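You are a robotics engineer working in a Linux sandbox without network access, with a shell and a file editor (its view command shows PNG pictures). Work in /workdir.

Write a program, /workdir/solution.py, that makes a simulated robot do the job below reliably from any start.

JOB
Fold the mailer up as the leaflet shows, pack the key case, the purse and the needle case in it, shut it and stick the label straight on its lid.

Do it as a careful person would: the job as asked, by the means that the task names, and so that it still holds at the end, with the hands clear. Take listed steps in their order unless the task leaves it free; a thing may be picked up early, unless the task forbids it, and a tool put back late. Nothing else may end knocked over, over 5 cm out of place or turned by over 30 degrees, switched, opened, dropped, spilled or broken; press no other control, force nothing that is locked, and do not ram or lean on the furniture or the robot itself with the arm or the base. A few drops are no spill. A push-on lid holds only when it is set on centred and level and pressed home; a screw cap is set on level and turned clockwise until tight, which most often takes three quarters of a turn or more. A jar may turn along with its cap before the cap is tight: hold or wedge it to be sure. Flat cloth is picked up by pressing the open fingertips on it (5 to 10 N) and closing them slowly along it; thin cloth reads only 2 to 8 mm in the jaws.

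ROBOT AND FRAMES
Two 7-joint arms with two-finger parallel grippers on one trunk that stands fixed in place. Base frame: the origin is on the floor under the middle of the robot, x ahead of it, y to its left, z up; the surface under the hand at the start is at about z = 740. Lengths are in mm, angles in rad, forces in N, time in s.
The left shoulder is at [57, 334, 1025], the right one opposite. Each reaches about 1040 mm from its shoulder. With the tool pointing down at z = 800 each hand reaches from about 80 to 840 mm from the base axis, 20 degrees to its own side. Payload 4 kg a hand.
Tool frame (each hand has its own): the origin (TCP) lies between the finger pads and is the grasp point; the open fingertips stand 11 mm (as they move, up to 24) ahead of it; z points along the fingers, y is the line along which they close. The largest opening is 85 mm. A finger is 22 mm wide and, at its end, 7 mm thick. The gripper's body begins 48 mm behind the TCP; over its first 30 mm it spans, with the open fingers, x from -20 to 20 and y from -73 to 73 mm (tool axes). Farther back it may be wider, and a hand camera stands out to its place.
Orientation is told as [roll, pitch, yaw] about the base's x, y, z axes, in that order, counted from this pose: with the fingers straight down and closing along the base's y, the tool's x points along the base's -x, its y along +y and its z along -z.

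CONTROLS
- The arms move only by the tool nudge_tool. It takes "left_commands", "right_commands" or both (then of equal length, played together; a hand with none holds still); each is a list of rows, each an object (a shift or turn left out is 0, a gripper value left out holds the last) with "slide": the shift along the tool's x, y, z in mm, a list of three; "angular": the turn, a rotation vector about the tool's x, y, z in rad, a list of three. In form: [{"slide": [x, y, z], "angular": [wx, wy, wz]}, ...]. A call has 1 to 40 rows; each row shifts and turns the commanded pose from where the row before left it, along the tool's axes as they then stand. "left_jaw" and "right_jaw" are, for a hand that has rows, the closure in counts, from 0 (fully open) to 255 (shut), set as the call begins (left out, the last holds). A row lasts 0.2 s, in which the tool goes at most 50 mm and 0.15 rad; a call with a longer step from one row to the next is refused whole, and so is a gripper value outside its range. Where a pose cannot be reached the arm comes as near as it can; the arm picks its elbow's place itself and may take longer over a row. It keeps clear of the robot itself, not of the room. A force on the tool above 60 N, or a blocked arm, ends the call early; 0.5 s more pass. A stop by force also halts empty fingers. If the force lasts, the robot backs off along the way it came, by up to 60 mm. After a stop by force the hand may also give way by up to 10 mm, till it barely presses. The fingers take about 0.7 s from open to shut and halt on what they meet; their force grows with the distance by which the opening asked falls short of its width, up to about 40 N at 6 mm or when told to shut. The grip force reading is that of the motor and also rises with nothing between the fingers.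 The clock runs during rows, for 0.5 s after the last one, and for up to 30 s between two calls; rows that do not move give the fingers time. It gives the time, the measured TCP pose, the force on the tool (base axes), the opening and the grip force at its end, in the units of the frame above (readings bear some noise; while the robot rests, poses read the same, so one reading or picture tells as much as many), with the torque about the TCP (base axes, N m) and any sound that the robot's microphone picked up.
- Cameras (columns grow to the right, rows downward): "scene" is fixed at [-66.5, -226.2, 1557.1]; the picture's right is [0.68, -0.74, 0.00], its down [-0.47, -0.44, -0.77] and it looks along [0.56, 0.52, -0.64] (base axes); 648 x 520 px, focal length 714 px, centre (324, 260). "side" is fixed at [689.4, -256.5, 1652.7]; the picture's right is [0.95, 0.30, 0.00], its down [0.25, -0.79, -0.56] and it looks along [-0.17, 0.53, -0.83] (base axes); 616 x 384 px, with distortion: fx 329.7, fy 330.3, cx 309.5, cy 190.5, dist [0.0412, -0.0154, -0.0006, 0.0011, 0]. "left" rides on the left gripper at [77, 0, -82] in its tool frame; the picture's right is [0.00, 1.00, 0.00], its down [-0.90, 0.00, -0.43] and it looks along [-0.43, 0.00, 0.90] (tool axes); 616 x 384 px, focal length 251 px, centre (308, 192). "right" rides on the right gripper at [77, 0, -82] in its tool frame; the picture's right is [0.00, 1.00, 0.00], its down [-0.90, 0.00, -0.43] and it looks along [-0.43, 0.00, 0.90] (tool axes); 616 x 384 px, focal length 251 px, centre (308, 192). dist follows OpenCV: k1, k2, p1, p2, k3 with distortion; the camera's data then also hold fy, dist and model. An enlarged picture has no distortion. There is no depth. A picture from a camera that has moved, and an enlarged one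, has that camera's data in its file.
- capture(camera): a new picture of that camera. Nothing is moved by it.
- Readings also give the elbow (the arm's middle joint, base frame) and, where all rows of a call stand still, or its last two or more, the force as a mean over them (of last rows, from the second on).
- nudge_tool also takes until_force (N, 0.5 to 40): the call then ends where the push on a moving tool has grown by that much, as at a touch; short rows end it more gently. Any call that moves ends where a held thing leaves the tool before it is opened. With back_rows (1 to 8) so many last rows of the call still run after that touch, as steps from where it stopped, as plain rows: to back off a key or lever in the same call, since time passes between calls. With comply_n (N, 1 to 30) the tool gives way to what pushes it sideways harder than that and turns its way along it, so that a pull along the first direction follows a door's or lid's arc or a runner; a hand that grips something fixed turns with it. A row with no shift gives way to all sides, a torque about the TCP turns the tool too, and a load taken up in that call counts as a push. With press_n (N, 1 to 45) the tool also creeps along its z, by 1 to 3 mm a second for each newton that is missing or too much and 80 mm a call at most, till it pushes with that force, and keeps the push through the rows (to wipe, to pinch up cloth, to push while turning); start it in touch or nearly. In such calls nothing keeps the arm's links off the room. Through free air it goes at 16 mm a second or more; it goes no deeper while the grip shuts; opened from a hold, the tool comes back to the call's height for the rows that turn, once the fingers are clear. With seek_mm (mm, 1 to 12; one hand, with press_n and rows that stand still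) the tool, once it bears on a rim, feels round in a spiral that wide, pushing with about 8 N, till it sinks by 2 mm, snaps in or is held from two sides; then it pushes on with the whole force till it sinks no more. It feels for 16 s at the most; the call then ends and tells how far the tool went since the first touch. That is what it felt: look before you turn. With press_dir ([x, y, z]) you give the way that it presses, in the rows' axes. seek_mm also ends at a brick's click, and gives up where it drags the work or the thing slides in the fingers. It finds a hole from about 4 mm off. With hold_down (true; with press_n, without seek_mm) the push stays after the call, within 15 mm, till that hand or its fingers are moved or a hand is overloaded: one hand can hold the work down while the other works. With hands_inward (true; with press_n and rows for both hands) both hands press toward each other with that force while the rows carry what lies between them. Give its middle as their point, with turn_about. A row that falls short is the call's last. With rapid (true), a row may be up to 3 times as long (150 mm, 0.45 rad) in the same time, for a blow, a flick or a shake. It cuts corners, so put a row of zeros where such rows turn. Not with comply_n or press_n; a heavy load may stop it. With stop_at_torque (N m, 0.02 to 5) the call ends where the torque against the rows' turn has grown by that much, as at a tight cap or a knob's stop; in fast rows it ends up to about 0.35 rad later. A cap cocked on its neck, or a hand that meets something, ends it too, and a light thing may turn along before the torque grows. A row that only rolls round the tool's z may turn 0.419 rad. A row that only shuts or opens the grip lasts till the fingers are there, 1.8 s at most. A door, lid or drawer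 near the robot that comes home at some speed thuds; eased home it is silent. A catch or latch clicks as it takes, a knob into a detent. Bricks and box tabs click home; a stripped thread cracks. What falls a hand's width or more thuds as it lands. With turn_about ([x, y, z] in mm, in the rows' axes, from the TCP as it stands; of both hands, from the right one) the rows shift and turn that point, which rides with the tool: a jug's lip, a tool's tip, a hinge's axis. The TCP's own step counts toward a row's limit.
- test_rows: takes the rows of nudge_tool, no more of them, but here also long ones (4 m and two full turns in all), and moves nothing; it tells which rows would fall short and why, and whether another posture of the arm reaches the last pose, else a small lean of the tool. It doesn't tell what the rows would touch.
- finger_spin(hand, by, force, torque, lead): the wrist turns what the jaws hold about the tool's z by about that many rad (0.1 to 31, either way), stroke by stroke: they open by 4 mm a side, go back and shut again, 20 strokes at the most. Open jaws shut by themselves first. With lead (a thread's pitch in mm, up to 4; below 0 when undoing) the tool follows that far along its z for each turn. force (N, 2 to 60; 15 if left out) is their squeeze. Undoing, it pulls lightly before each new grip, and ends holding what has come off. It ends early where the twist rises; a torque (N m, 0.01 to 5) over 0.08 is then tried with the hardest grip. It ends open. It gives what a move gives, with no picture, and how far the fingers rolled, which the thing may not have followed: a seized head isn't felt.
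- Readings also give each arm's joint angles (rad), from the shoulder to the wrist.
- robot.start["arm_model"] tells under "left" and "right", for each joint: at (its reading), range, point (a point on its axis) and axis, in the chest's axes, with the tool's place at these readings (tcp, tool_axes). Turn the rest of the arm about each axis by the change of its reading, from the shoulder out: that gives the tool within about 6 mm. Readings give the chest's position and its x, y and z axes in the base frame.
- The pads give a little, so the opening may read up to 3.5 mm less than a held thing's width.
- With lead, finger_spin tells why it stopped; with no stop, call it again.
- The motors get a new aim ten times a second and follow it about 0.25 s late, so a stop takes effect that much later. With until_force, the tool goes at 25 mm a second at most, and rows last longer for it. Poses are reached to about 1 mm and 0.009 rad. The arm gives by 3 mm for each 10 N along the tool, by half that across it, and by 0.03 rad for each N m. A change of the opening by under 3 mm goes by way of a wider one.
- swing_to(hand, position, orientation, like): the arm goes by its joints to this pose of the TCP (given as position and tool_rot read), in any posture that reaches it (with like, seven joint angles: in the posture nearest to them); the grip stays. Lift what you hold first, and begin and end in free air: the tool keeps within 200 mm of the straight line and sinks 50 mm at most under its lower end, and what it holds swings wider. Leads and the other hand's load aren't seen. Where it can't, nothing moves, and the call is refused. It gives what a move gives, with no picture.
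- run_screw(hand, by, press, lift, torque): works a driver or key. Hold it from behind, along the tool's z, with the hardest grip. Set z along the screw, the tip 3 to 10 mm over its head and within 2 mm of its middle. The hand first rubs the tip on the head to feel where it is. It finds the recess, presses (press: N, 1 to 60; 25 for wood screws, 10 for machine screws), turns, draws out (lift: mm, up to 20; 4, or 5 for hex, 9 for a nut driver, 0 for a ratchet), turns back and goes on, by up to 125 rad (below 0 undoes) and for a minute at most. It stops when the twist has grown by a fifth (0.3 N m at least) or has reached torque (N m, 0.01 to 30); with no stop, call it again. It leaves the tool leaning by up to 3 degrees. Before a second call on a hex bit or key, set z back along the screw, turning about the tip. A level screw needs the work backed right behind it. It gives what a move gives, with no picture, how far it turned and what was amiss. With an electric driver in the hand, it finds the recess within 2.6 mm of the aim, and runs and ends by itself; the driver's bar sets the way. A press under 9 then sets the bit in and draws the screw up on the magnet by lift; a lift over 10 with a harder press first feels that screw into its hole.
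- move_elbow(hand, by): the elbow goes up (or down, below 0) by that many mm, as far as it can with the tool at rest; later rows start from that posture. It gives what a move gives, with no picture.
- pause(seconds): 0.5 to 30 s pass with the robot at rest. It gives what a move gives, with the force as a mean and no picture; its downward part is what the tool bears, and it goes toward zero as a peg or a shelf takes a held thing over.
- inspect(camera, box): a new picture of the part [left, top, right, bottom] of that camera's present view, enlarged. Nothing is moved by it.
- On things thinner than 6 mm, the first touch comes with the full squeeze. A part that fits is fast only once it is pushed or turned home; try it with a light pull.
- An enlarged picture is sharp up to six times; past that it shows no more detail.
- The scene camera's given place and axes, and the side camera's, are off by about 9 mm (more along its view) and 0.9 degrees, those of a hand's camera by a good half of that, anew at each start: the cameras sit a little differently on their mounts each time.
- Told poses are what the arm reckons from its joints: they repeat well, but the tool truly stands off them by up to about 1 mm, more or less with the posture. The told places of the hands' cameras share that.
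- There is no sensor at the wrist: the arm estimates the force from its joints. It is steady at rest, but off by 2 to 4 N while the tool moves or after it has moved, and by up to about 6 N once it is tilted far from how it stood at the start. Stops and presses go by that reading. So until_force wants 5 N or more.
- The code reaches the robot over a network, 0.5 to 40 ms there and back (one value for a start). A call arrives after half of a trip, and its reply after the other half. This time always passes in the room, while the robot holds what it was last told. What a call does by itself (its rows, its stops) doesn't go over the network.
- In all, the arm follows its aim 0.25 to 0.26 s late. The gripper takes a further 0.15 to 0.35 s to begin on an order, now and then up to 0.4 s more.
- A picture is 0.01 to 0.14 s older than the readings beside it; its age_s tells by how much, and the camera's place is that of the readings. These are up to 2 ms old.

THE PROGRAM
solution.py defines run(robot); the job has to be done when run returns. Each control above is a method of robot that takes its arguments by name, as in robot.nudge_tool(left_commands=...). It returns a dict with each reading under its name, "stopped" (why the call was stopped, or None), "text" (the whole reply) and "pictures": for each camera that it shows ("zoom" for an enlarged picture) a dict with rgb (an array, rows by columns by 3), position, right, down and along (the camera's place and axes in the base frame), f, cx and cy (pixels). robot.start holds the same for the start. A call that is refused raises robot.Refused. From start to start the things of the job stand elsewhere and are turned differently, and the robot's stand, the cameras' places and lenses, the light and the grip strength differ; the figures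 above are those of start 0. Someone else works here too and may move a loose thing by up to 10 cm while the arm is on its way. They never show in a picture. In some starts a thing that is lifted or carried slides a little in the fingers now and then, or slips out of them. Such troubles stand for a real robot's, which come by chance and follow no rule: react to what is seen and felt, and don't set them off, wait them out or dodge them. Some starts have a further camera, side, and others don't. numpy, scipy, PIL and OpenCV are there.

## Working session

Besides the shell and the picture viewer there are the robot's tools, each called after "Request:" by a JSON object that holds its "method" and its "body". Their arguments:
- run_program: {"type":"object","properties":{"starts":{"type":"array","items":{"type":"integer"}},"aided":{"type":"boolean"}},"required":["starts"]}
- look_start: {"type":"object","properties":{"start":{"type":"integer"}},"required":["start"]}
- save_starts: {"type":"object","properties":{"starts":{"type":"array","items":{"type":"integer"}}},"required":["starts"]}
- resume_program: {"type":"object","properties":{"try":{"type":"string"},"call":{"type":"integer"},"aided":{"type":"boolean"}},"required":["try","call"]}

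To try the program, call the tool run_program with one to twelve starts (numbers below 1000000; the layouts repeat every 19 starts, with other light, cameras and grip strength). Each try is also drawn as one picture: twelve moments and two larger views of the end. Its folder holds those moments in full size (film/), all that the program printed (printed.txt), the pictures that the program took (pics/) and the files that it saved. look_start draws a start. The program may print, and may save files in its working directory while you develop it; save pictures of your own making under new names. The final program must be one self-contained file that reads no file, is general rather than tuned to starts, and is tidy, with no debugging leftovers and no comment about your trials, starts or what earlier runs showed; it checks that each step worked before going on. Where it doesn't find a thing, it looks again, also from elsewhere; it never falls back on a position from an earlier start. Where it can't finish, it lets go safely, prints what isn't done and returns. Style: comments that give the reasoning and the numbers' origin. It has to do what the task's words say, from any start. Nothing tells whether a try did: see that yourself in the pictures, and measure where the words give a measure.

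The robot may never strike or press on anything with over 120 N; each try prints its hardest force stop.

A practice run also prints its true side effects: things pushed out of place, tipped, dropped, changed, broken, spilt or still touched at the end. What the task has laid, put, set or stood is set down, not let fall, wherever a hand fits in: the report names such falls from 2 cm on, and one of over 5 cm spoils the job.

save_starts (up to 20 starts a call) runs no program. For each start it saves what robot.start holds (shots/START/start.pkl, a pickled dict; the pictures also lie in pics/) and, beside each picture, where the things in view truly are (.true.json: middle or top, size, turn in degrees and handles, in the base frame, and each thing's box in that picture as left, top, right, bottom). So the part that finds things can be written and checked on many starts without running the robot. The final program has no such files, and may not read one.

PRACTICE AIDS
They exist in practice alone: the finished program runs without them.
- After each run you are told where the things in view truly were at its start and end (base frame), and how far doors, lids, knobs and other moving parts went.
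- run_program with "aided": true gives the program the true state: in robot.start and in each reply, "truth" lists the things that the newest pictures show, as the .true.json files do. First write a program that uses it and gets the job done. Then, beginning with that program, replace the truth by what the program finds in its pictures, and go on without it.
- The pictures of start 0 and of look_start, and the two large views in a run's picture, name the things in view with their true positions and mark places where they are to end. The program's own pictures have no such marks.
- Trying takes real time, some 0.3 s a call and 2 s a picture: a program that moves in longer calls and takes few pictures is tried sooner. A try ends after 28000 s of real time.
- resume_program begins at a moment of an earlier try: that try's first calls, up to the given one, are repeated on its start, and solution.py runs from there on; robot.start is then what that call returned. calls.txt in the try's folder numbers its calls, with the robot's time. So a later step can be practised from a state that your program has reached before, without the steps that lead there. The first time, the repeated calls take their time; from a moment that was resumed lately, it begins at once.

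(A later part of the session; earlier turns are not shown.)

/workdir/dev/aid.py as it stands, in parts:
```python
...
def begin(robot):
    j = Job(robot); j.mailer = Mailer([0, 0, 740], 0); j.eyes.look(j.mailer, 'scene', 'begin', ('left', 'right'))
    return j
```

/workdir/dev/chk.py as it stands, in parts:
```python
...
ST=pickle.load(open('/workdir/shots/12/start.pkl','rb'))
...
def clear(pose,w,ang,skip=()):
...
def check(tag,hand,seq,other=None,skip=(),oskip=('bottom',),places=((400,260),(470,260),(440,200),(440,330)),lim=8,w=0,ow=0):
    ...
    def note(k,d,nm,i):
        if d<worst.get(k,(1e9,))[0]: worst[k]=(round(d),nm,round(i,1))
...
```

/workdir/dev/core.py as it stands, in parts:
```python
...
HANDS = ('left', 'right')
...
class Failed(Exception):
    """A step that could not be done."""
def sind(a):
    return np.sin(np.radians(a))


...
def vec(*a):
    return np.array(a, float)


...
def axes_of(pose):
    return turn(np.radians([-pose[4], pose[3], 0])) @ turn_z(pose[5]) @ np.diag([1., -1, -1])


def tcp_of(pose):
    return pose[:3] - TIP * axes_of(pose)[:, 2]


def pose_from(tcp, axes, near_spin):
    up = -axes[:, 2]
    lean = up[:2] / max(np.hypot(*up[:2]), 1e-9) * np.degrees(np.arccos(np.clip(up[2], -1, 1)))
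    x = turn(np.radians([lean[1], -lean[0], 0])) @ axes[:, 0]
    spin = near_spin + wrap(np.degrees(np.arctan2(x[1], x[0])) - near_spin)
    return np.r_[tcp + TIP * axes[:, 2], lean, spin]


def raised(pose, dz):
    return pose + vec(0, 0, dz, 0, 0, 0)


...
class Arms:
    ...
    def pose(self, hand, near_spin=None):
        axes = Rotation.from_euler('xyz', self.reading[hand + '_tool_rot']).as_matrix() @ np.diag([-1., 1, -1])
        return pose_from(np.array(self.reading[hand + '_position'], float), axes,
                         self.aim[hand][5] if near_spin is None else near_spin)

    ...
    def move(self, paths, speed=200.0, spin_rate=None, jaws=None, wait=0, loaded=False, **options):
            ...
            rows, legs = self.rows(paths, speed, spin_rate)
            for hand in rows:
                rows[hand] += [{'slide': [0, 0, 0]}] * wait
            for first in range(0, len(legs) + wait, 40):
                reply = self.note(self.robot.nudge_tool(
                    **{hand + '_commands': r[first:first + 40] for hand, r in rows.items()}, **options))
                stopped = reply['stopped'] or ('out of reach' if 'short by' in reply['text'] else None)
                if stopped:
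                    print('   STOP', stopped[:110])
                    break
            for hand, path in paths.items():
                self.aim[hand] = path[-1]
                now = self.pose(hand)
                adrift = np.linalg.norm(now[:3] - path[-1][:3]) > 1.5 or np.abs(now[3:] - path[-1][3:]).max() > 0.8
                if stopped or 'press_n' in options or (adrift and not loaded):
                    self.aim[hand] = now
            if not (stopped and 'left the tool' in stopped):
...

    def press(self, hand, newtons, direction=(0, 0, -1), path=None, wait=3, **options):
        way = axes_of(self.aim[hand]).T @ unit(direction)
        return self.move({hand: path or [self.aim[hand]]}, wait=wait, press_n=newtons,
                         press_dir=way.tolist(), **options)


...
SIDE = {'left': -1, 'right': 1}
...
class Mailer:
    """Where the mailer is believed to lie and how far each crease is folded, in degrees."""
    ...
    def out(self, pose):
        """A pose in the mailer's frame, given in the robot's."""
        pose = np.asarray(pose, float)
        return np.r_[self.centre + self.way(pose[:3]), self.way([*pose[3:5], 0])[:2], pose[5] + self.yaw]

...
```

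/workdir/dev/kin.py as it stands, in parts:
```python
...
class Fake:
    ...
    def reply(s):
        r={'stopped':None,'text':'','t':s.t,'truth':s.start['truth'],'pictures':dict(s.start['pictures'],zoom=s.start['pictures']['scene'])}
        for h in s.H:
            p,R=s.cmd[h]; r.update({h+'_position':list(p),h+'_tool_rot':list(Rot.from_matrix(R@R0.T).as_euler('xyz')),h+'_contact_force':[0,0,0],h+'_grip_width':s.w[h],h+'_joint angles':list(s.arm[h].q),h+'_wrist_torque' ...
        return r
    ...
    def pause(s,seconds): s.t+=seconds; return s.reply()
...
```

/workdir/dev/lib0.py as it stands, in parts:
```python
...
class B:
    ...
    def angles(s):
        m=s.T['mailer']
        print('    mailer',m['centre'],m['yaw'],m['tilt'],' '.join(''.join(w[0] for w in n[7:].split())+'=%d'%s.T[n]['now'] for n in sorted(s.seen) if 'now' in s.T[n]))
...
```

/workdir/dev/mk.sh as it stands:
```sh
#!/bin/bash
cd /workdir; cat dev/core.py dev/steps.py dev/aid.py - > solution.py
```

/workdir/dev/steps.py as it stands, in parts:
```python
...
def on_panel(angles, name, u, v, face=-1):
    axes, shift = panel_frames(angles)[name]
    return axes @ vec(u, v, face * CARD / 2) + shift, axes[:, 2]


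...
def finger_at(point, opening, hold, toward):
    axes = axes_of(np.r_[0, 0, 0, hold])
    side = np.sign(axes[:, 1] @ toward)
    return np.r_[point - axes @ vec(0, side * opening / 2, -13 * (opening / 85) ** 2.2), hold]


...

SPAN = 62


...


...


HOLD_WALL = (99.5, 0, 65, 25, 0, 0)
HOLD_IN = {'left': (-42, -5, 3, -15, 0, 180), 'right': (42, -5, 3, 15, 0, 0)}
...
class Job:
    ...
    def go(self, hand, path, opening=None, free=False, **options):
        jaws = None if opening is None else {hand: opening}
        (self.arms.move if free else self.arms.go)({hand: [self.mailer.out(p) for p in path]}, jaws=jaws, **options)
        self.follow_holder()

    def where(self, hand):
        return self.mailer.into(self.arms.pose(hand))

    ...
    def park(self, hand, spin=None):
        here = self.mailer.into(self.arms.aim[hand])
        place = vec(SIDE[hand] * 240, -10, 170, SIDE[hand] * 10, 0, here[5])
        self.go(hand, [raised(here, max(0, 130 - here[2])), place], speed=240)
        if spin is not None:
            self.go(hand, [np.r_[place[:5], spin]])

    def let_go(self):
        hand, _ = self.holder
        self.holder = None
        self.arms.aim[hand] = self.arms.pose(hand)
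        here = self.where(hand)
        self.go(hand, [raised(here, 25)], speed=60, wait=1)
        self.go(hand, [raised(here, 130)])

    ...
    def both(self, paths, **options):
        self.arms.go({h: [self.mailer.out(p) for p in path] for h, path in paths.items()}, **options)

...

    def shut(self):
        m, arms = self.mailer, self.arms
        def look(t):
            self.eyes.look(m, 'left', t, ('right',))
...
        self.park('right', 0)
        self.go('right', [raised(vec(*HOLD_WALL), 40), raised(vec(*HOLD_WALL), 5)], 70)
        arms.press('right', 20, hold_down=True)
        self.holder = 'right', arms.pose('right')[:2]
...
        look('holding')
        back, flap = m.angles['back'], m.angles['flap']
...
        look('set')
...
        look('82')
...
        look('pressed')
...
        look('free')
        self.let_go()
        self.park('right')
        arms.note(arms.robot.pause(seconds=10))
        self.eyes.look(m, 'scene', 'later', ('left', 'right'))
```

Request:
{"method": "resume_program", "body": {"try": "041_start12", "call": 388, "aided": true}}

```text
start 12: the program ran to its end; ended at 725 s after 43 calls; force stops 0; side effects: none; picture: runs/045_start12/film.png
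truly, at the start (base frame, mm): mailer middle [516.0, 251.0, 741.0], turned -89.0 degrees; key case middle [454.0, 633.0, 748.0], turned 70.0 degrees; mailer inside top [520.0, 251.0, 743.0], turned -89.0 degrees; purse middle [682.0, 603.0, 749.0], turned 159.0 degrees; needle case middle [645.0, 478.0, 748.0], turned 106.0 degrees; label middle [651.0, 0.0, 815.0], turned -75.0 degrees; mailer right front ear middle [425.0, 126.0, 741.0], turned to -0.0 degrees (shut 90.0, open 0.0); mailer left inner wall middle [511.0, 459.0, 741.0], turned to 0.0 degrees (shut 90.0, open 0.0); mailer right wall top middle [521.0, 80.0, 741.0], turned to 0.0 degrees (shut 90.0, open 0.0); mailer right inner wall middle [521.0, 43.0, 741.0], turned to 0.0 degrees (shut 90.0, open 0.0); mailer right outer wall middle [520.0, 118.0, 741.0], turned to 0.0 degrees (shut 90.0, open 0.0); mailer left wall top middle [512.0, 421.0, 741.0], turned to 0.0 degrees (shut 90.0, open 0.0); mailer front wall middle [421.0, 248.0, 741.0], turned to 0.0 degrees (shut 90.0, open 0.0); mailer left outer wall middle [513.0, 384.0, 741.0], turned to 0.0 degrees (shut 90.0, open 0.0); mailer left front ear middle [419.0, 371.0, 741.0], turned to -0.0 degrees (shut 90.0, open 0.0); mailer left back ear middle [608.0, 375.0, 741.0], turned to 0.0 degrees (shut 90.0, open 0.0)
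truly, at the end (base frame, mm): mailer middle [523.0, 288.0, 741.0], turned -119.0 degrees; key case middle [522.0, 289.0, 751.0], turned -29.0 degrees; mailer inside top [526.0, 286.0, 743.0], turned -119.0 degrees; purse middle [524.0, 289.0, 769.0], turned 151.0 degrees; needle case middle [526.0, 285.0, 786.0], turned 151.0 degrees; label middle [650.0, 0.0, 815.0], turned -75.0 degrees; mailer right lid wing middle [484.0, 209.0, 845.0], turned to 87.0 degrees (shut 90.0, open 0.0); mailer left lid wing middle [569.0, 363.0, 845.0], turned to 87.0 degrees (shut 90.0, open 0.0); mailer right wall top middle [477.0, 205.0, 810.0], turned to 92.6 degrees (shut 90.0, open 0.0); mailer left wall top middle [569.0, 371.0, 810.0], turned to 93.3 degrees (shut 90.0, open 0.0); mailer right outer wall middle [475.0, 202.0, 776.0], turned to 89.6 degrees (shut 90.0, open 0.0); mailer right inner wall middle [479.0, 208.0, 776.0], turned to 86.8 degrees (shut 90.0, open 0.0); mailer right front ear middle [446.0, 222.0, 776.0], turned to 89.5 degrees (shut 90.0, open 0.0); mailer left outer wall middle [571.0, 374.0, 776.0], turned to 89.6 degrees (shut 90.0, open 0.0); mailer tuck flap middle [495.0, 303.0, 930.0], turned to 10.1 degrees (shut 90.0, open 0.0); mailer left inner wall middle [567.0, 368.0, 776.0], turned to 86.1 degrees (shut 90.0, open 0.0)
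truly, parts that move: mailer right front ear turns from 90 (shut) to 0 (open) degrees: -0 at the start, -0 to 89.5 on the way, 89.5 at the end; mailer left inner wall turns from 90 (shut) to 0 (open) degrees: 0 at the start, 0 to 86.1 on the way, 86.1 at the end; mailer right wall top turns from 90 (shut) to 0 (open) degrees: 0 at the start, 0 to 92.8 on the way, 92.6 at the end; mailer right inner wall turns from 90 (shut) to 0 (open) degrees: 0 at the start, 0 to 86.8 on the way, 86.8 at the end; mailer right outer wall turns from 90 (shut) to 0 (open) degrees: 0 at the start, 0 to 89.6 on the way, 89.6 at the end; mailer left wall top turns from 90 (shut) to 0 (open) degrees: 0 at the start, 0 to 93.5 on the way, 93.3 at the end; mailer front wall turns from 90 (shut) to 0 (open) degrees: 0 at the start, 0 to 88.1 on the way, 88 at the end; mailer left outer wall turns from 90 (shut) to 0 (open) degrees: 0 at the start, 0 to 89.6 on the way, 89.6 at the end
begin       t680 c[602 264] y-92 p [-200  -43  190] F [-1  1  3] lid=36 flap=9 lo=90 lt=94 li=86 lw=87 ro=90 rt=93 ri=87 rw=87
near        t683 c[602 264] y-92 p [-201  -43  190] F [-1  2  2] front=88 back=89 rbe=90
      items v [-3, -2, 2]
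     [88.8, 36.3, 9.2, 86.9, 86.9] R [-1. -0. -1.]
lid         t685 c[594 265] y-94 p [-198  -42  190] F [-1  1  2] lid=38
      items v [-4, -2, 2]
     [88.9, 38.3, 9.2, 87.3, 87.3] R [-1.  1.  2.]
set         t688 c[591 265] y-95 p [-13 -92 199] F [-2  3  1] rfe=90
      items v [-3, -1, 2]
     [88.9, 37.8, 9.2, 87.2, 87.2] R [-1. -0. -1.]
flap        t691 c[591 265] y-95 p [ -9 -88 148] F [-2  2  3] 
      items v [-3, -1, 2]
     [88.9, 37.8, 9.2, 87.2, 87.2] R [-1.  0. -1.]
flap        t693 c[591 265] y-95 p [ -9 -74 115] F [-1  4  3] 
      items v [-3, -1, 2]
     [88.9, 37.8, 9.2, 87.2, 87.2] R [-1. -0. -1.]
flap        t696 c[591 265] y-95 p [ -9 -51 104] F [-1  1  1] 
      items v [-3, -1, 2]
     [88.9, 37.8, 9.2, 87.2, 87.2] R [-2. -0. -1.]
down        t698 c[578 267] y-101 p [ -4 -44  91] F [-2  3  0] lid=40 flap=7
      items v [-3, -1, 2]
     [89.1, 39.7, 7.2, 87.6, 87.7] R [-1.  3.  3.]
down        t700 c[558 273] y-108 p [ -3 -42  80] F [-3 -1  5] flap=13
      items v [-2, -1, 3]
     [89.6, 40.3, 12.9, 87.8, 87.8] R [0. 1. 3.]
free        t703 c[556 274] y-109 p [-198  -61  170] F [1 2 0] flap=10
      items v [-2, 0, 3]
     [89.7, 40.2, 10.5, 87.8, 87.8] R [-1.  0.  2.]
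88          t707 c[526 288] y-118 p [-188  -58  170] F [1 4 1] back=91
      items v [-1, 0, 5]
     [91.1, 40.0, 10.3, 87.9, 87.9] R [-0.  2.  6.]
pressed     t712 c[526 288] y-118 p [-188  -58  170] F [1 4 0] 
      items v [-1, 0, 4]
     [91.1, 40.0, 10.3, 87.9, 87.9] R [ 2.  3. 10.]
shut        t714 c[523 288] y-119 p [-189  -59  170] F [1 2 1] 
      items v [-1, 0, 4]
     [91.1, 40.0, 10.1, 87.0, 87.0] R [ 0.  1. -1.]
later       t725 c[523 288] y-119 p [-189  -59  170] F [0 3 2] 
      items v [-1, 0, 4]
```

```bash
cd /workdir && python - <<'EOF'
s=open('dev/steps.py').read()
a=s.index('def lid_pose'); b=s.index('HOLD_WALL =')
s=s[:a]+'''SPAN = 62


def tuck_pose(back, L, f, u=-15):
    r = np.interp(L + f, (125, 162, 178), (48, 43, 31))
    point, _ = on_panel({'back': back, 'lid': 90 - back + L, 'flap': f}, 'flap', u, 249.6 + r)
    lean = max(0.0, np.degrees(np.arcsin((r + 1.5 * np.tan(np.radians(f / 2))) * sind(f) / SPAN)) + L - 90)
    point = point + vec(0, np.interp(L + f, (80, 100), (6.5, 0)), 0)
    return finger_at(point, SPAN, (0, -lean, 180), (0, -1, 0))


def lid_pose(back, L, a, lean, u=-15):
    point, _ = on_panel({'back': back, 'lid': 90 - back + L}, 'lid', u, 130.2 + a)
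    return finger_at(point, SPAN, (0, -lean, 180), (0, 1, 0))


'''+s[b:]
a=s.index('    def shut(self)')
s=s[:a]+'''    def shut(self):
        m, arms = self.mailer, self.arms
        def look(t):
            self.eyes.look(m, 'left', t, ('right',))
            print('    ', [m.angles[k] for k in ('back', 'lid', 'flap', 'left wing', 'right wing')])
        self.park('right', 0)
        self.go('right', [raised(vec(*HOLD_WALL), 40), raised(vec(*HOLD_WALL), 5)], 70)
        arms.press('right', 20, hold_down=True)
        self.holder = 'right', arms.pose('right')[:2]
        self.park('left', 180)
        look('holding')
        back, flap = m.angles['back'], m.angles['flap']
        first = tuck_pose(back, 18, flap)
        self.go('left', [first + vec(-170, 10, 25, 0, 0, 0), first + vec(0, 10, 25, 0, 0, 0)], SPAN)
        look('set')
        legs = [(18, flap), (28, flap), (36, flap + 5)] + [(np.interp(f, (25, 80), (40, 48)), f) for f in np.linspace(25, 115, 10)]
        for part in (legs[:4], legs[4:7], legs[7:10], legs[10:], ((55, 115), (60, 114)), ((65, 112), (70, 108))):
            self.go('left', [tuck_pose(back, L, f) for L, f in part], speed=35, loaded=True)
            look('%d %d' % part[-1])
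        self.go('left', [lid_pose(back, 75, 70, 6), lid_pose(back, 82, 78, 3)], speed=25, loaded=True)
        look('82')
        self.go('left', [lid_pose(back, 88, 80, 0)], speed=25, loaded=True)
        arms.press('left', 10, wait=20)
        look('pressed')
        self.go('left', [raised(self.where('left'), 40), (-200, 0, 170, -10, 0, 180)])
        look('free')
        self.let_go()
        self.park('right')
        arms.note(arms.robot.pause(seconds=10))
        self.eyes.look(m, 'scene', 'later', ('left', 'right'))
'''
open('dev/steps.py','w').write(s)
EOF
cat > tmp/c7.py <<'EOF'
import sys; sys.path[:0]=['/workdir/dev']
from chk import *
exec(open('/workdir/dev/steps.py').read())
np.set_printoptions(precision=1,suppress=True)
box={'front':90,'back':89}
for s in SIDE: box.update({s+' outer':90,s+' top':90,s+' inner':90,s+' front ear':90,s+' back ear':90,s+' wing':89})
A=lambda L,f:dict(box,lid=1+L,flap=f)
legs=[(18,9),(28,9),(36,14)]+[(np.interp(f,(25,80),(40,48)),f) for f in np.linspace(25,115,10)]+[(55,115),(60,114),(65,112),(70,108)]
seq=[(tuck_pose(89,L,f),A(L,f),SPAN,HOLD_WALL) for L,f in legs]+[(lid_pose(89,L,a,l),A(L,f),SPAN,HOLD_WALL) for L,a,l,f in((75,70,6,100),(82,78,3,95),(88,80,0,91))]
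for s in seq:
    c=clear(s[0],SPAN,s[1]); print(round(s[1]['lid']-1),round(s[1]['flap']),s[0],{k:(round(c[k][0],1),c[k][1]) for k in('lid','flap','front') if k in c})
check('tuck','left',seq,skip=('flap','lid'),oskip=('right top','right outer','right inner'),ow=70,places=((600,260),(480,260),(600,330)),lim=12)
EOF
python tmp/c7.py; dev/mk.sh <<'EOF'
def run(robot):
    j=begin(robot); j.eyes.watch=0
    j.mailer.angles['back']=88
    j.shut()
EOF
```

```text
18 9 [-15.   42.7 220.8   0.   -0.  180. ] {'lid': (np.float64(44.1), 'pad'), 'flap': (np.float64(-0.9), 'backing')}
28 9 [-15.   16.4 208.5   0.   -0.  180. ] {'lid': (np.float64(43.1), 'pad'), 'flap': (np.float64(0.3), 'backing')}
36 14 [-15.   -5.9 192.4   0.   -0.  180. ] {'lid': (np.float64(41.9), 'pad'), 'flap': (np.float64(1.1), 'pad')}
40 25 [-15.  -19.5 176.9   0.   -0.  180. ] {'lid': (np.float64(32.0), 'pad'), 'flap': (np.float64(1.1), 'pad')}
41 35 [-15.  -25.3 166.    0.   -0.  180. ] {'lid': (np.float64(23.5), 'pad'), 'flap': (np.float64(0.7), 'pad')}
43 45 [-15.  -31.7 154.5   0.   -0.  180. ] {'lid': (np.float64(13.9), 'pad'), 'flap': (np.float64(-0.1), 'pad'), 'front': (np.float64(88.9), 'pad')}
44 55 [-15.  -37.3 142.8   0.   -0.  180. ] {'lid': (np.float64(4.5), 'pad'), 'flap': (np.float64(0.3), 'pad'), 'front': (np.float64(77.5), 'pad')}
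46 65 [-15.  -37.3 132.2   0.   -1.5 180. ] {'lid': (np.float64(1.2), 'pad'), 'flap': (np.float64(0.6), 'pad'), 'front': (np.float64(66.1), 'pad')}
47 75 [-15.  -34.9 124.4   0.   -7.2 180. ] {'lid': (np.float64(0.7), 'pad'), 'flap': (np.float64(0.7), 'pad'), 'front': (np.float64(55.0), 'pad')}
48 85 [-15.  -29.8 117.7   0.   -8.9 180. ] {'lid': (np.float64(0.2), 'pad'), 'flap': (np.float64(0.9), 'pad'), 'front': (np.float64(46.6), 'pad')}
48 95 [-15.  -23.2 112.2   0.   -7.3 180. ] {'lid': (np.float64(0.6), 'pad'), 'flap': (np.float64(0.1), 'pad'), 'front': (np.float64(41.8), 'pad')}
48 105 [-15.  -16.2 107.2   0.   -4.  180. ] {'lid': (np.float64(0.5), 'pad'), 'flap': (np.float64(0.2), 'pad'), 'front': (np.float64(39.6), 'pad')}
48 115 [-15.   -8.9 103.7   0.   -0.  180. ] {'lid': (np.float64(1.6), 'pad'), 'flap': (np.float64(0.6), 'pad'), 'front': (np.float64(40.9), 'pad')}
55 115 [-15.  -12.1  96.2   0.   -0.1 180. ] {'lid': (np.float64(0.1), 'pad'), 'flap': (np.float64(0.3), 'pad'), 'front': (np.float64(32.6), 'pad')}
60 114 [-15.  -14.6  91.1   0.   -2.3 180. ] {'lid': (np.float64(0.1), 'pad'), 'flap': (np.float64(0.3), 'pad'), 'front': (np.float64(25.6), 'pad')}
65 112 [-15.  -17.3  85.6   0.   -5.5 180. ] {'lid': (np.float64(0.1), 'pad'), 'flap': (np.float64(0.2), 'pad'), 'front': (np.float64(17.5), 'pad')}
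70 108 [-15.  -20.5  79.4   0.  -10.5 180. ] {'lid': (np.float64(1.2), 'pad'), 'flap': (np.float64(0.2), 'pad'), 'front': (np.float64(7.4), 'pad')}
75 100 [-15.  -34.8  80.2   0.   -6.  180. ] {'lid': (np.float64(0.0), 'pad'), 'flap': (np.float64(10.5), 'pad'), 'front': (np.float64(12.2), 'pad')}
82 95 [-15.  -45.   74.5   0.   -3.  180. ] {'lid': (np.float64(0.5), 'pad'), 'flap': (np.float64(18.8), 'pad'), 'front': (np.float64(15.8), 'pad')}
88 91 [-15.  -48.3  68.1   0.    0.  180. ] {'lid': (np.float64(0.0), 'pad'), 'flap': (np.float64(21.1), 'pad'), 'front': (np.float64(16.8), 'pad')}
tuck -> lid:9(link1@14.0) flap:9(link1@14.0) O:lid:5(pad@17.0) O:flap:11(pad@15.0) O:right front ear:7(pad@19.0) O:right back ear:6(pad@0.0) O:right wing:4(pad@14.0) front:7(pad@16.0)
```

Request:
{"method": "resume_program", "body": {"try": "041_start12", "call": 388, "aided": true}}

```text
start 12: the program crashed; ended at 692 s after 9 calls; force stops 0; side effects: or box right side is still touched; or box right roll is still touched; picture: runs/046_start12/film.png
truly, at the start (base frame, mm): mailer middle [516.0, 251.0, 741.0], turned -89.0 degrees; key case middle [454.0, 633.0, 748.0], turned 70.0 degrees; mailer inside top [520.0, 251.0, 743.0], turned -89.0 degrees; purse middle [682.0, 603.0, 749.0], turned 159.0 degrees; needle case middle [645.0, 478.0, 748.0], turned 106.0 degrees; label middle [651.0, 0.0, 815.0], turned -75.0 degrees; mailer right front ear middle [425.0, 126.0, 741.0], turned to -0.0 degrees (shut 90.0, open 0.0); mailer left inner wall middle [511.0, 459.0, 741.0], turned to 0.0 degrees (shut 90.0, open 0.0); mailer right wall top middle [521.0, 80.0, 741.0], turned to 0.0 degrees (shut 90.0, open 0.0); mailer right inner wall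 middle [521.0, 43.0, 741.0], turned to 0.0 degrees (shut 90.0, open 0.0); mailer right outer wall middle [520.0, 118.0, 741.0], turned to 0.0 degrees (shut 90.0, open 0.0); mailer left wall top middle [512.0, 421.0, 741.0], turned to 0.0 degrees (shut 90.0, open 0.0); mailer front wall middle [421.0, 248.0, 741.0], turned to 0.0 degrees (shut 90.0, open 0.0); mailer left outer wall middle [513.0, 384.0, 741.0], turned to 0.0 degrees (shut 90.0, open 0.0); mailer left front ear middle [419.0, 371.0, 741.0], turned to -0.0 degrees (shut 90.0, open 0.0); mailer left back ear middle [608.0, 375.0, 741.0], turned to 0.0 degrees (shut 90.0, open 0.0)
truly, at the end (base frame, mm): mailer middle [606.0, 267.0, 741.0], turned -91.0 degrees; key case middle [601.0, 266.0, 751.0], turned -1.0 degrees; purse middle [602.0, 267.0, 769.0], turned 179.0 degrees; needle case middle [606.0, 265.0, 786.0], turned 178.0 degrees; label middle [650.0, 0.0, 815.0], turned -75.0 degrees; mailer right wall top middle [604.0, 172.0, 810.0], turned to 92.5 degrees (shut 90.0, open 0.0); mailer right lid wing middle [612.0, 179.0, 847.0], turned to 88.1 degrees (shut 90.0, open 0.0); mailer right outer wall middle [604.0, 169.0, 776.0], turned to 90.3 degrees (shut 90.0, open 0.0); mailer lid middle [635.0, 266.0, 860.0], turned to 34.6 degrees (shut 90.0, open 0.0); mailer front wall middle [543.0, 268.0, 776.0], turned to 88.1 degrees (shut 90.0, open 0.0); mailer back wall middle [668.0, 266.0, 776.0], turned to 88.9 degrees (shut 90.0, open 0.0); mailer tuck flap middle [581.0, 267.0, 933.0], turned to 9.2 degrees (shut 90.0, open 0.0); label feeder middle [686.0, 9.0, 777.0], turned -75.0 degrees; mailer left lid wing middle [615.0, 355.0, 847.0], turned to 86.6 degrees (shut 90.0, open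 0.0); mailer left wall top middle [607.0, 362.0, 810.0], turned to 93.5 degrees (shut 90.0, open 0.0); mailer left inner wall middle [607.0, 358.0, 776.0], turned to 85.9 degrees (shut 90.0, open 0.0)
truly, parts that move: mailer right front ear turns from 90 (shut) to 0 (open) degrees: -0 at the start, -0 to -0 on the way, -0 at the end; mailer left inner wall turns from 90 (shut) to 0 (open) degrees: 0 at the start, 0 to 85.9 on the way, 85.9 at the end; mailer right wall top turns from 90 (shut) to 0 (open) degrees: 0 at the start, 0 to 92.8 on the way, 92.5 at the end; mailer right inner wall turns from 90 (shut) to 0 (open) degrees: 0 at the start, 0 to 86.9 on the way, 86.9 at the end; mailer right outer wall turns from 90 (shut) to 0 (open) degrees: 0 at the start, 0 to 90.3 on the way, 90.3 at the end; mailer left wall top turns from 90 (shut) to 0 (open) degrees: 0 at the start, 0 to 93.5 on the way, 93.5 at the end; mailer front wall turns from 90 (shut) to 0 (open) degrees: 0 at the start, 0 to 88.1 on the way, 88.1 at the end; mailer left outer wall turns from 90 (shut) to 0 (open) degrees: 0 at the start, 0 to 89.6 on the way, 89.6 at the end
begin       t680 c[602 264] y-92 p [-200  -43  190] F [-1  1  3] lid=36 flap=9 lo=90 lt=94 li=86 lw=87 ro=90 rt=93 ri=87 rw=87
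   STOP out of reach
Traceback (most recent call last):
  File "solution.py", line 722, in run
    j.shut()
    ~~~~~~^^
  File "solution.py", line 649, in shut
    self.park('left', 180)
    ~~~~~~~~~^^^^^^^^^^^^^
  File "solution.py", line 364, in park
    self.go(hand, [np.r_[place[:5], spin]])
    ~~~~~~~^^^^^^^^^^^^^^^^^^^^^^^^^^^^^^^^
  File "solution.py", line 340, in go
    (self.arms.move if free else self.arms.go)({hand: [self.mailer.out(p) for p in path]}, jaws=jaws, **options)
    ~~~~~~~~~~~~~~~~~~~~~~~~~~~~~~~~~~~~~~~~~~^^^^^^^^^^^^^^^^^^^^^^^^^^^^^^^^^^^^^^^^^^^^^^^^^^^^^^^^^^^^^^^^^^
  File "solution.py", line 183, in go
    raise Failed('a move was stopped: ' + stopped[:90])
<run_path>.Failed: a move was stopped: out of reach
```

```bash
cd /workdir && ls runs/046_start12; tail -8 runs/046_start12/calls.txt; grep -n "short by" -r runs/*/printed.txt | head -3 | cut -c1-400; python - <<'EOF'
import sys; sys.path[:0]=['/workdir/dev']
from chk import *
np.set_printoptions(precision=2,suppress=True)
arm=kin.Arm(ST['arm_model']['left'],np.array(ST['chest position'])); print(arm.lim)
m=Mailer([604,266,740],-91)
for pose in [(-240,-10,170,-10,0,s) for s in (90,135,180,225,270)]+[(-15,42,220,0,0,180),(-15,-20,80,0,-10,180)]:
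    q=m.out(vec(*pose)); 
    s=pose_from(*arm.fk(arm.q)[:2],q[5])
    for p in np.linspace(s,q,12): arm.q,e,g=arm.ik(tcp_of(p),axes_of(p))
    print(pose,arm.q,round(e,1),round(g,3))
EOF
```

```text
calls.txt
film
film.png
pics
printed.txt
solution.py
v00_begin_left.png
v00_begin_right.png
v00_begin_scene.png
390 680.0 s capture
391 680.2 s capture
392 681.6 s nudge_tool
393 683.2 s nudge_tool
394 684.9 s nudge_tool
395 686.8 s nudge_tool
396 688.9 s nudge_tool
397 691.9 s nudge_tool
runs/009_start12/printed.txt:1:  OFF right [-5.7 10.2  0.5] ['right hand out of reach, approached as far as the arm can: row 14 (row 14: joint 6, 7 at its end (1 is at the shoulder); short by 13.0 mm and 0.105 rad)', "left joints allow a turn about the tool's z of: [5.411, -2.793]", "right joints allow a turn about the tool's z of: [6.109, 0.0]"]
runs/009_start12/printed.txt:2:  OFF right [ -7.4   9.  -17.1] ['right hand out of reach, approached as far as the arm can: row 1 (row 1: joint 6, 7 at its end (1 is at the shoulder); short by 5.0 mm and 0.052 rad)', "right joints allow a turn about the tool's z of: [6.109, 0.0]"]
runs/010_start12/printed.txt:1:  OFF left [56.4 42.2 45.9] ['right hand out of reach, approached as far as the arm can: row 12 (row 12: joint 4, 6 at its end (1 is at the shoulder); short by 12.0 mm and 0.105 rad)', "left joints allow a turn about the tool's z of: [6.283, -1.92]", "right joints allow a turn about the tool's z of: [3.84, -2.094]"]
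[[-3.05  3.05]
 [-2.2   2.2 ]
 [-3.05  3.05]
 [ 0.03  2.53]
 [-3.05  3.05]
 [-2.04  2.04]
 [-3.05  3.05]]
(-240, -10, 170, -10, 0, 90) [-0.19  1.22  1.78  2.53 -1.31  2.04 -3.05] 261.7 0.838
(-240, -10, 170, -10, 0, 135) [-0.37  1.29  3.05  0.03  3.04  2.04 -0.46] 86.9 0.097
(-240, -10, 170, -10, 0, 180) [-0.37  1.29  3.05  0.03  3.04  2.04 -1.25] 86.9 0.097
(-240, -10, 170, -10, 0, 225) [-0.37  1.29  3.05  0.03  3.04  2.04 -2.03] 86.9 0.097
(-240, -10, 170, -10, 0, 270) [-0.37  1.29  3.05  0.03  3.04  2.04 -2.82] 87.0 0.097
(-15, 42, 220, 0, 0, 180) [ 0.05  1.21  3.05  0.03  3.05  2.04 -1.67] 71.8 0.175
(-15, -20, 80, 0, -10, 180) [ 0.05  1.44  3.05  0.14  3.05  2.04 -1.65] 136.6 0.416
```

```bash
cd /workdir && python - <<'EOF'
s=open('dev/core.py').read()
s=s.replace("print('   STOP', stopped[:110])","print('   STOP', stopped[:110], re.findall(r'\\(row[^\\n]*short by[^\\n]*', reply['text']), *[(h, reply[h + '_joint angles']) for h in rows if 'reach' in stopped])")
open('dev/core.py','w').write(s)
EOF
dev/mk.sh <<'EOF'
def run(robot):
    j=begin(robot); j.eyes.watch=0
    print(robot.start['left_joint angles'], j.arms.aim['left'], robot.start['right_joint angles'], j.arms.aim['right'])
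    j.park('left')
    print(j.arms.reading['text'][:1500])
    j.park('left',180)
    print(j.arms.reading['text'][:1500])
EOF
```

```text
(no output)
```

Request:
{"method": "resume_program", "body": {"try": "041_start12", "call": 388, "aided": true}}

```text
start 12: the program crashed; ended at 685 s after 6 calls; force stops 0; side effects: none; picture: runs/047_start12/film.png
truly, at the start (base frame, mm): mailer middle [516.0, 251.0, 741.0], turned -89.0 degrees; key case middle [454.0, 633.0, 748.0], turned 70.0 degrees; mailer inside top [520.0, 251.0, 743.0], turned -89.0 degrees; purse middle [682.0, 603.0, 749.0], turned 159.0 degrees; needle case middle [645.0, 478.0, 748.0], turned 106.0 degrees; label middle [651.0, 0.0, 815.0], turned -75.0 degrees; mailer right front ear middle [425.0, 126.0, 741.0], turned to -0.0 degrees (shut 90.0, open 0.0); mailer left inner wall middle [511.0, 459.0, 741.0], turned to 0.0 degrees (shut 90.0, open 0.0); mailer right wall top middle [521.0, 80.0, 741.0], turned to 0.0 degrees (shut 90.0, open 0.0); mailer right inner wall middle [521.0, 43.0, 741.0], turned to 0.0 degrees (shut 90.0, open 0.0); mailer right outer wall middle [520.0, 118.0, 741.0], turned to 0.0 degrees (shut 90.0, open 0.0); mailer left wall top middle [512.0, 421.0, 741.0], turned to 0.0 degrees (shut 90.0, open 0.0); mailer front wall middle [421.0, 248.0, 741.0], turned to 0.0 degrees (shut 90.0, open 0.0); mailer left outer wall middle [513.0, 384.0, 741.0], turned to 0.0 degrees (shut 90.0, open 0.0); mailer left front ear middle [419.0, 371.0, 741.0], turned to -0.0 degrees (shut 90.0, open 0.0); mailer left back ear middle [608.0, 375.0, 741.0], turned to 0.0 degrees (shut 90.0, open 0.0)
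truly, at the end (base frame, mm): mailer middle [602.0, 264.0, 741.0], turned -92.0 degrees; key case middle [599.0, 264.0, 751.0], turned -2.0 degrees; purse middle [600.0, 265.0, 769.0], turned 178.0 degrees; needle case middle [604.0, 263.0, 786.0], turned 178.0 degrees; label middle [650.0, 0.0, 815.0], turned -75.0 degrees; mailer right lid wing middle [607.0, 176.0, 845.0], turned to 86.9 degrees (shut 90.0, open 0.0); mailer left lid wing middle [612.0, 352.0, 845.0], turned to 86.9 degrees (shut 90.0, open 0.0); mailer right wall top middle [600.0, 169.0, 810.0], turned to 92.8 degrees (shut 90.0, open 0.0); mailer left wall top middle [605.0, 359.0, 810.0], turned to 93.5 degrees (shut 90.0, open 0.0); mailer tuck flap middle [575.0, 265.0, 930.0], turned to 9.2 degrees (shut 90.0, open 0.0); mailer right outer wall middle [599.0, 166.0, 776.0], turned to 89.6 degrees (shut 90.0, open 0.0); mailer right inner wall middle [600.0, 173.0, 776.0], turned to 86.6 degrees (shut 90.0, open 0.0); mailer left outer wall middle [605.0, 363.0, 776.0], turned to 89.6 degrees (shut 90.0, open 0.0); mailer left inner wall middle [605.0, 355.0, 776.0], turned to 85.9 degrees (shut 90.0, open 0.0); mailer lid middle [631.0, 263.0, 860.0], turned to 36.3 degrees (shut 90.0, open 0.0); label feeder middle [686.0, 9.0, 777.0], turned -75.0 degrees
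truly, parts that move: mailer right front ear turns from 90 (shut) to 0 (open) degrees: -0 at the start, -0 to -0 on the way, -0 at the end; mailer left inner wall turns from 90 (shut) to 0 (open) degrees: 0 at the start, 0 to 85.9 on the way, 85.9 at the end; mailer right wall top turns from 90 (shut) to 0 (open) degrees: 0 at the start, 0 to 92.8 on the way, 92.8 at the end; mailer right inner wall turns from 90 (shut) to 0 (open) degrees: 0 at the start, 0 to 86.6 on the way, 86.6 at the end; mailer right outer wall turns from 90 (shut) to 0 (open) degrees: 0 at the start, 0 to 89.6 on the way, 89.6 at the end; mailer left wall top turns from 90 (shut) to 0 (open) degrees: 0 at the start, 0 to 93.5 on the way, 93.5 at the end; mailer front wall turns from 90 (shut) to 0 (open) degrees: 0 at the start, 0 to 0 on the way, 0 at the end; mailer left outer wall turns from 90 (shut) to 0 (open) degrees: 0 at the start, 0 to 89.6 on the way, 89.6 at the end
begin       t680 c[602 264] y-92 p [-200  -43  190] F [-1  1  3] lid=36 flap=9 lo=90 lt=94 li=86 lw=87 ro=90 rt=93 ri=87 rw=87
[0.07, 0.497, 0.569, 1.595, 2.728, -0.991, -2.478] [566.3 465.8 929.6 -10.3   0.6  -2. ] [0.531, 0.791, -0.473, 1.065, 0.492, 1.26, -1.023] [552.5  67.6 930.5 -10.2   0.2  -1.9]
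t: 681.6
left_position: [599.9, 508.6, 933.8]
left_tool_rot: [0.173, 0.0, 3.107]
left_contact_force: [2.6, 0.2, -0.1]
left_wrist_torque: [0.15, 0.14, -0.27]
left_grip_width: 24.1
left_grasp_force: 0.1
left_joint angles: [-0.183, 0.78, 0.471, 1.124, 2.667, -1.419, -2.459]
left_elbow: [352.2, 389.9, 1322.1]
right_position: [548.2, 67.9, 954.3]
right_tool_rot: [-0.002, 0.18, 3.108]
right_contact_force: [-0.4, -1.7, -1.1]
right_wrist_torque: [0.19, -0.07, 0.26]
right_grip_width: 24.1
right_grasp_force: 0.1
right_joint angles: [0.531, 0.789, -0.473, 1.065, 0.492, 1.258, -1.023]
right_elbow: [318.9, -185.0, 1323.0]
left joints allow a turn about the tool's z of: [5.76, -0.698]
chest position: [-0.0, 0.1, 1024.7]
chest axes: [[1.0, 0.0, 0.0], [0.0, 1.0, 0.0], [0.0, 0.0, 1.0]]
   STOP out of reach ['(row 3: joint 6, 7 at its end (1 is at the shoulder); short by 1.0 mm and 0.175 rad)'] ('left', [0.119, 1.265, 1.792, 1.145, 1.686, -2.047, -3.061])
Traceback (most recent call last):
  File "solution.py", line 724, in run
    j.park('left',180)
    ~~~~~~^^^^^^^^^^^^
  File "solution.py", line 364, in park
    self.go(hand, [np.r_[place[:5], spin]])
    ~~~~~~~^^^^^^^^^^^^^^^^^^^^^^^^^^^^^^^^
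  File "solution.py", line 340, in go
    (self.arms.move if free else self.arms.go)({hand: [self.mailer.out(p) for p in path]}, jaws=jaws, **options)
    ~~~~~~~~~~~~~~~~~~~~~~~~~~~~~~~~~~~~~~~~~~^^^^^^^^^^^^^^^^^^^^^^^^^^^^^^^^^^^^^^^^^^^^^^^^^^^^^^^^^^^^^^^^^^
  File "solution.py", line 183, in go
    raise Failed('a move was stopped: ' + stopped[:90])
<run_path>.Failed: a move was stopped: out of reach
```

```bash
cd /workdir; tail -28 runs/041_start12/calls.txt | tr '\n' ';'; cat runs/041_start12/printed.txt; tail -15 runs/041_start12/solution.py
```

```text
361 650.1 s capture;362 652.8 s nudge_tool;363 656.6 s nudge_tool;364 656.6 s capture;365 656.8 s capture;366 657.0 s capture;367 657.1 s capture;368 657.3 s capture;369 657.5 s capture;370 657.7 s capture;371 657.9 s capture;372 663.7 s nudge_tool;373 670.2 s pause;374 670.2 s capture;375 670.4 s capture;376 670.6 s capture;377 672.8 s nudge_tool;378 672.8 s capture;379 673.0 s capture;380 673.2 s capture;381 674.4 s nudge_tool;382 674.4 s capture;383 674.6 s capture;384 674.8 s capture;385 679.2 s nudge_tool;386 679.3 s capture;387 679.5 s capture;388 679.7 s capture;begin       t657 c[462 269] y-92 p [-83  25 154] F [-2  1  2] lid=4 flap=10 lo=90 lt=94 li=86 lbe=90 lw=96 rt=93 ri=86 rbe=90 rw=96
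again       t657 c[462 269] y-92 p [-83  25 154] F [-2  1  2] back=86
      items v [4, 6, 5]
lowered     t670 c[603 265] y-92 p [-82 -28  94] F [-2  1  4] front=88 lid=50 ro=90
      items v [-4, -3, 1]
opened      t673 c[603 265] y-92 p [-81 -28  95] F [0 1 2] lid=36 lfe=90 lw=87 rfe=90 rw=87
      items v [-4, -3, 1]
back        t674 c[603 265] y-92 p [-81 -44 108] F [0 1 2] 
      items v [-4, -3, 1]
released    t679 c[602 264] y-92 p [-201  -43  190] F [1 1 2] 
      items v [-3, -2, 2]
Traceback (most recent call last):
  File "solution.py", line 705, in run
    j.shut()
    ~~~~~~^^
  File "solution.py", line 626, in shut
    assert lid > 38
           ^^^^^^^^
AssertionError
        x, y = c['cx'] + c['f'] * (d @ c['right']) / z, c['cy'] + c['f'] * (d @ c['down']) / z
        w = c['f'] * size / z / 2; H, W = c['rgb'].shape[:2]; h = w * H / W
        r = self.robot.inspect(camera=cam, box=[int(v) for v in (max(0, x - w), max(0, y - h), min(W, x + w), min(H, y + h))]); self.take(r)
        Image.fromarray(r['pictures']['zoom']['rgb']).save(name + '.png')


def begin(robot):
    j = Job(robot); j.mailer = Mailer([0, 0, 740], 0); j.eyes.look(j.mailer, 'scene', 'begin', ('left', 'right'))
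    return j
def run(robot):
    j=begin(robot); m=j.mailer; arms=j.arms; j.eyes.watch=1
    arms.aim['right']=arms.pose('right',0); arms.aim['left']=arms.pose('left',0)
    m.angles['back']=86.1; j.eyes.look(m,'left','again',('right',))
    j.lower(86.1,49)
    j.shut()
```

```bash
cd /workdir && python - <<'EOF'
s=open('dev/core.py').read()
s=s.replace('''    def press(self, hand,''','''    def swing(self, hand, pose, like):
        """Goes to a pose by the joints, ending in the posture nearest to `like`."""
        angles = Rotation.from_matrix(axes_of(pose) @ np.diag([-1., 1, -1])).as_euler('xyz')
        reply = self.note(self.robot.swing_to(hand=hand, position=tcp_of(pose).tolist(),
                                              orientation=angles.tolist(), like=list(like)))
        self.aim[hand] = self.pose(hand, pose[5])
        if reply['stopped']:
            raise Failed('a move was stopped: ' + reply['stopped'][:90])

    def press(self, hand,''')
open('dev/core.py','w').write(s)
EOF
dev/mk.sh <<'EOF'
def run(robot):
    j=begin(robot); m=j.mailer; arms=j.arms
    m.angles['back']=88
    arms.aim['right']=arms.pose('right',0); arms.aim['left']=arms.pose('left',0)
    J=lambda: print(arms.reading['left_joint angles'], arms.reading['right_joint angles'])
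    J()
    at={h:j.where(h) for h in HANDS}
    j.both({h:[p+vec(SIDE[h]*110,0,0,0,0,0), p+vec(SIDE[h]*170,0,110,0,0,0)] for h,p in at.items()},speed=150)
    J()
    arms.swing('left',m.out(vec(-240,-10,220,-10,0,90)),[-0.3,0.8,0,1.1,0,1.25,0.3])
    print(arms.reading['text'][:900])
    j.shut()
EOF
```

```text
(no output)
```

Request:
{"method": "resume_program", "body": {"try": "041_start12", "call": 384, "aided": true}}

```text
start 12: the program ran to its end; ended at 741 s after 52 calls; force stops 0; side effects: none; picture: runs/048_start12/film.png
truly, at the start (base frame, mm): mailer middle [516.0, 251.0, 741.0], turned -89.0 degrees; key case middle [454.0, 633.0, 748.0], turned 70.0 degrees; mailer inside top [520.0, 251.0, 743.0], turned -89.0 degrees; purse middle [682.0, 603.0, 749.0], turned 159.0 degrees; needle case middle [645.0, 478.0, 748.0], turned 106.0 degrees; label middle [651.0, 0.0, 815.0], turned -75.0 degrees; mailer right front ear middle [425.0, 126.0, 741.0], turned to -0.0 degrees (shut 90.0, open 0.0); mailer left inner wall middle [511.0, 459.0, 741.0], turned to 0.0 degrees (shut 90.0, open 0.0); mailer right wall top middle [521.0, 80.0, 741.0], turned to 0.0 degrees (shut 90.0, open 0.0); mailer right inner wall middle [521.0, 43.0, 741.0], turned to 0.0 degrees (shut 90.0, open 0.0); mailer right outer wall middle [520.0, 118.0, 741.0], turned to 0.0 degrees (shut 90.0, open 0.0); mailer left wall top middle [512.0, 421.0, 741.0], turned to 0.0 degrees (shut 90.0, open 0.0); mailer front wall middle [421.0, 248.0, 741.0], turned to 0.0 degrees (shut 90.0, open 0.0); mailer left outer wall middle [513.0, 384.0, 741.0], turned to 0.0 degrees (shut 90.0, open 0.0); mailer left front ear middle [419.0, 371.0, 741.0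], turned to -0.0 degrees (shut 90.0, open 0.0); mailer left back ear middle [608.0, 375.0, 741.0], turned to 0.0 degrees (shut 90.0, open 0.0)
truly, at the end (base frame, mm): mailer middle [603.0, 265.0, 741.0], turned -92.0 degrees; key case middle [600.0, 265.0, 751.0], turned -2.0 degrees; purse middle [601.0, 267.0, 769.0], turned 178.0 degrees; needle case middle [605.0, 264.0, 786.0], turned 178.0 degrees; label middle [650.0, 0.0, 815.0], turned -75.0 degrees; mailer left wall top middle [606.0, 361.0, 810.0], turned to 91.2 degrees (shut 90.0, open 0.0); mailer left lid wing middle [603.0, 353.0, 801.0], turned to 88.8 degrees (shut 90.0, open 0.0); mailer left outer wall middle [607.0, 364.0, 776.0], turned to 89.6 degrees (shut 90.0, open 0.0); mailer left inner wall middle [606.0, 357.0, 776.0], turned to 88.3 degrees (shut 90.0, open 0.0); label feeder middle [686.0, 9.0, 777.0], turned -75.0 degrees; mailer right wall top middle [600.0, 170.0, 810.0], turned to 91.5 degrees (shut 90.0, open 0.0); mailer right lid wing middle [597.0, 178.0, 801.0], turned to 88.2 degrees (shut 90.0, open 0.0); mailer right outer wall middle [600.0, 167.0, 776.0], turned to 89.6 degrees (shut 90.0, open 0.0); leather gusset middle [643.0, -153.0, 805.0], turned -90.0 degrees; mailer lid middle [607.0, 265.0, 826.0], turned to 75.1 degrees (shut 90.0, open 0.0); mailer tuck flap middle [519.0, 268.0, 847.0], turned to 6.7 degrees (shut 90.0, open 0.0)
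truly, parts that move: mailer right front ear turns from 90 (shut) to 0 (open) degrees: -0 at the start, -0 to 90 on the way, 90 at the end; mailer left inner wall turns from 90 (shut) to 0 (open) degrees: 0 at the start, 0 to 88.3 on the way, 88.3 at the end; mailer right wall top turns from 90 (shut) to 0 (open) degrees: 0 at the start, 0 to 93 on the way, 91.5 at the end; mailer right inner wall turns from 90 (shut) to 0 (open) degrees: 0 at the start, 0 to 86.7 on the way, 86.7 at the end; mailer right outer wall turns from 90 (shut) to 0 (open) degrees: 0 at the start, 0 to 90.4 on the way, 89.6 at the end; mailer left wall top turns from 90 (shut) to 0 (open) degrees: 0 at the start, 0 to 93.7 on the way, 91.2 at the end; mailer front wall turns from 90 (shut) to 0 (open) degrees: 0 at the start, 0 to 88.1 on the way, 88 at the end; mailer left outer wall turns from 90 (shut) to 0 (open) degrees: 0 at the start, 0 to 89.6 on the way, 89.6 at the end
begin       t675 c[603 265] y-92 p [-81 -44 108] F [1 1 2] front=88 flap=9 lo=90 lt=94 li=86 lfe=90 lw=87 ro=90 rt=93 ri=87 rfe=90 rw=87
[0.026, 0.569, 0.182, 2.499, 0.262, -0.799, -0.26] [1.251, 0.944, 0.227, 1.354, 0.974, 0.742, -1.997]
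[-0.618, 0.314, 0.049, 2.168, 1.449, -0.522, -1.049] [1.227, 0.503, 0.358, 1.861, 1.129, 0.572, -2.007]
t: 684.2
left_position: [601.5, 508.9, 983.3]
left_tool_rot: [0.174, 0.003, 3.11]
left_contact_force: [0.7, 0.2, 0.3]
left_wrist_torque: [0.13, 0.22, -0.29]
left_grip_width: 24.1
left_grasp_force: 0.2
left_joint angles: [-0.504, 0.742, -0.218, 0.998, -0.016, 1.473, 0.372]
left_elbow: [305.0, 471.8, 1335.9]
right_position: [531.6, 14.5, 973.2]
right_tool_rot: [-0.124, 0.85, 2.946]
right_contact_force: [-0.5, -1.3, -2.2]
right_wrist_torque: [0.13, -0.25, 0.44]
right_grip_width: 24.1
right_grasp_force: 0.0
right_joint angles: [1.229, 0.506, 0.36, 1.859, 1.129, 0.574, -2.009]
right_elbow: [134.9, -137.9, 1391.9]
chest position: [-0.0, 0.1, 1024.7]
chest axes: [[1.0, 0.0, 0.0], [0.0, 1.0, 0.0], [0.0, 0.0, 1.0]]
holding     t697 c[603 265] y-92 p [-240  -11  171] F [-1  1  0] back=89 lid=35 rw=88
     [88.9, 35.3, 9.2, 86.9, 88.2]
set         t700 c[603 265] y-92 p [-15  51 246] F [0 2 0] 
     [88.9, 34.9, 9.2, 86.7, 88.2]
40 25       t704 c[603 265] y-92 p [-15 -19 178] F [3 3 1] lid=42 flap=20
     [88.9, 42.2, 20.5, 87.9, 88.8]
44 55       t707 c[603 265] y-92 p [-15 -37 144] F [1 2 4] lid=53 flap=32 lw=88
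     [88.9, 53.2, 32.0, 88.3, 89.0]
48 85       t709 c[603 265] y-92 p [-15 -30 119] F [1 0 2] lid=67 flap=30
     [88.8, 67.0, 29.5, 88.6, 89.1]
48 115      t711 c[603 265] y-92 p [-15  -8 104] F [-1  2  2] lid=72 flap=11
     [88.8, 71.7, 10.6, 88.7, 89.1]
60 114      t712 c[603 265] y-92 p [-15 -14  91] F [0 2 1] lid=79
     [89.2, 79.0, 10.5, 88.9, 89.1]
70 108      t714 c[603 265] y-92 p [-15 -19  80] F [1 3 4] lid=87
     [89.5, 87.0, 10.5, 89.0, 89.0]
82          t716 c[603 265] y-92 p [-15 -44  75] F [1 2 2] lt=92 li=88
     [89.5, 85.9, 10.7, 89.0, 89.0]
pressed     t722 c[603 265] y-92 p [-15 -46  67] F [ 1  1 10] lid=89 flap=7 rt=92
     [89.5, 89.3, 6.7, 88.9, 88.5]
free        t724 c[603 265] y-92 p [-200   -1  164] F [1 4 1] lid=76
     [89.7, 75.5, 6.7, 88.8, 88.6]
   STOP stopped in row 4 (right hand): the held thing left the tool; the commanded pose is now the measured one []
later       t740 c[603 265] y-92 p [-200    0  164] F [-1  1  0]
```

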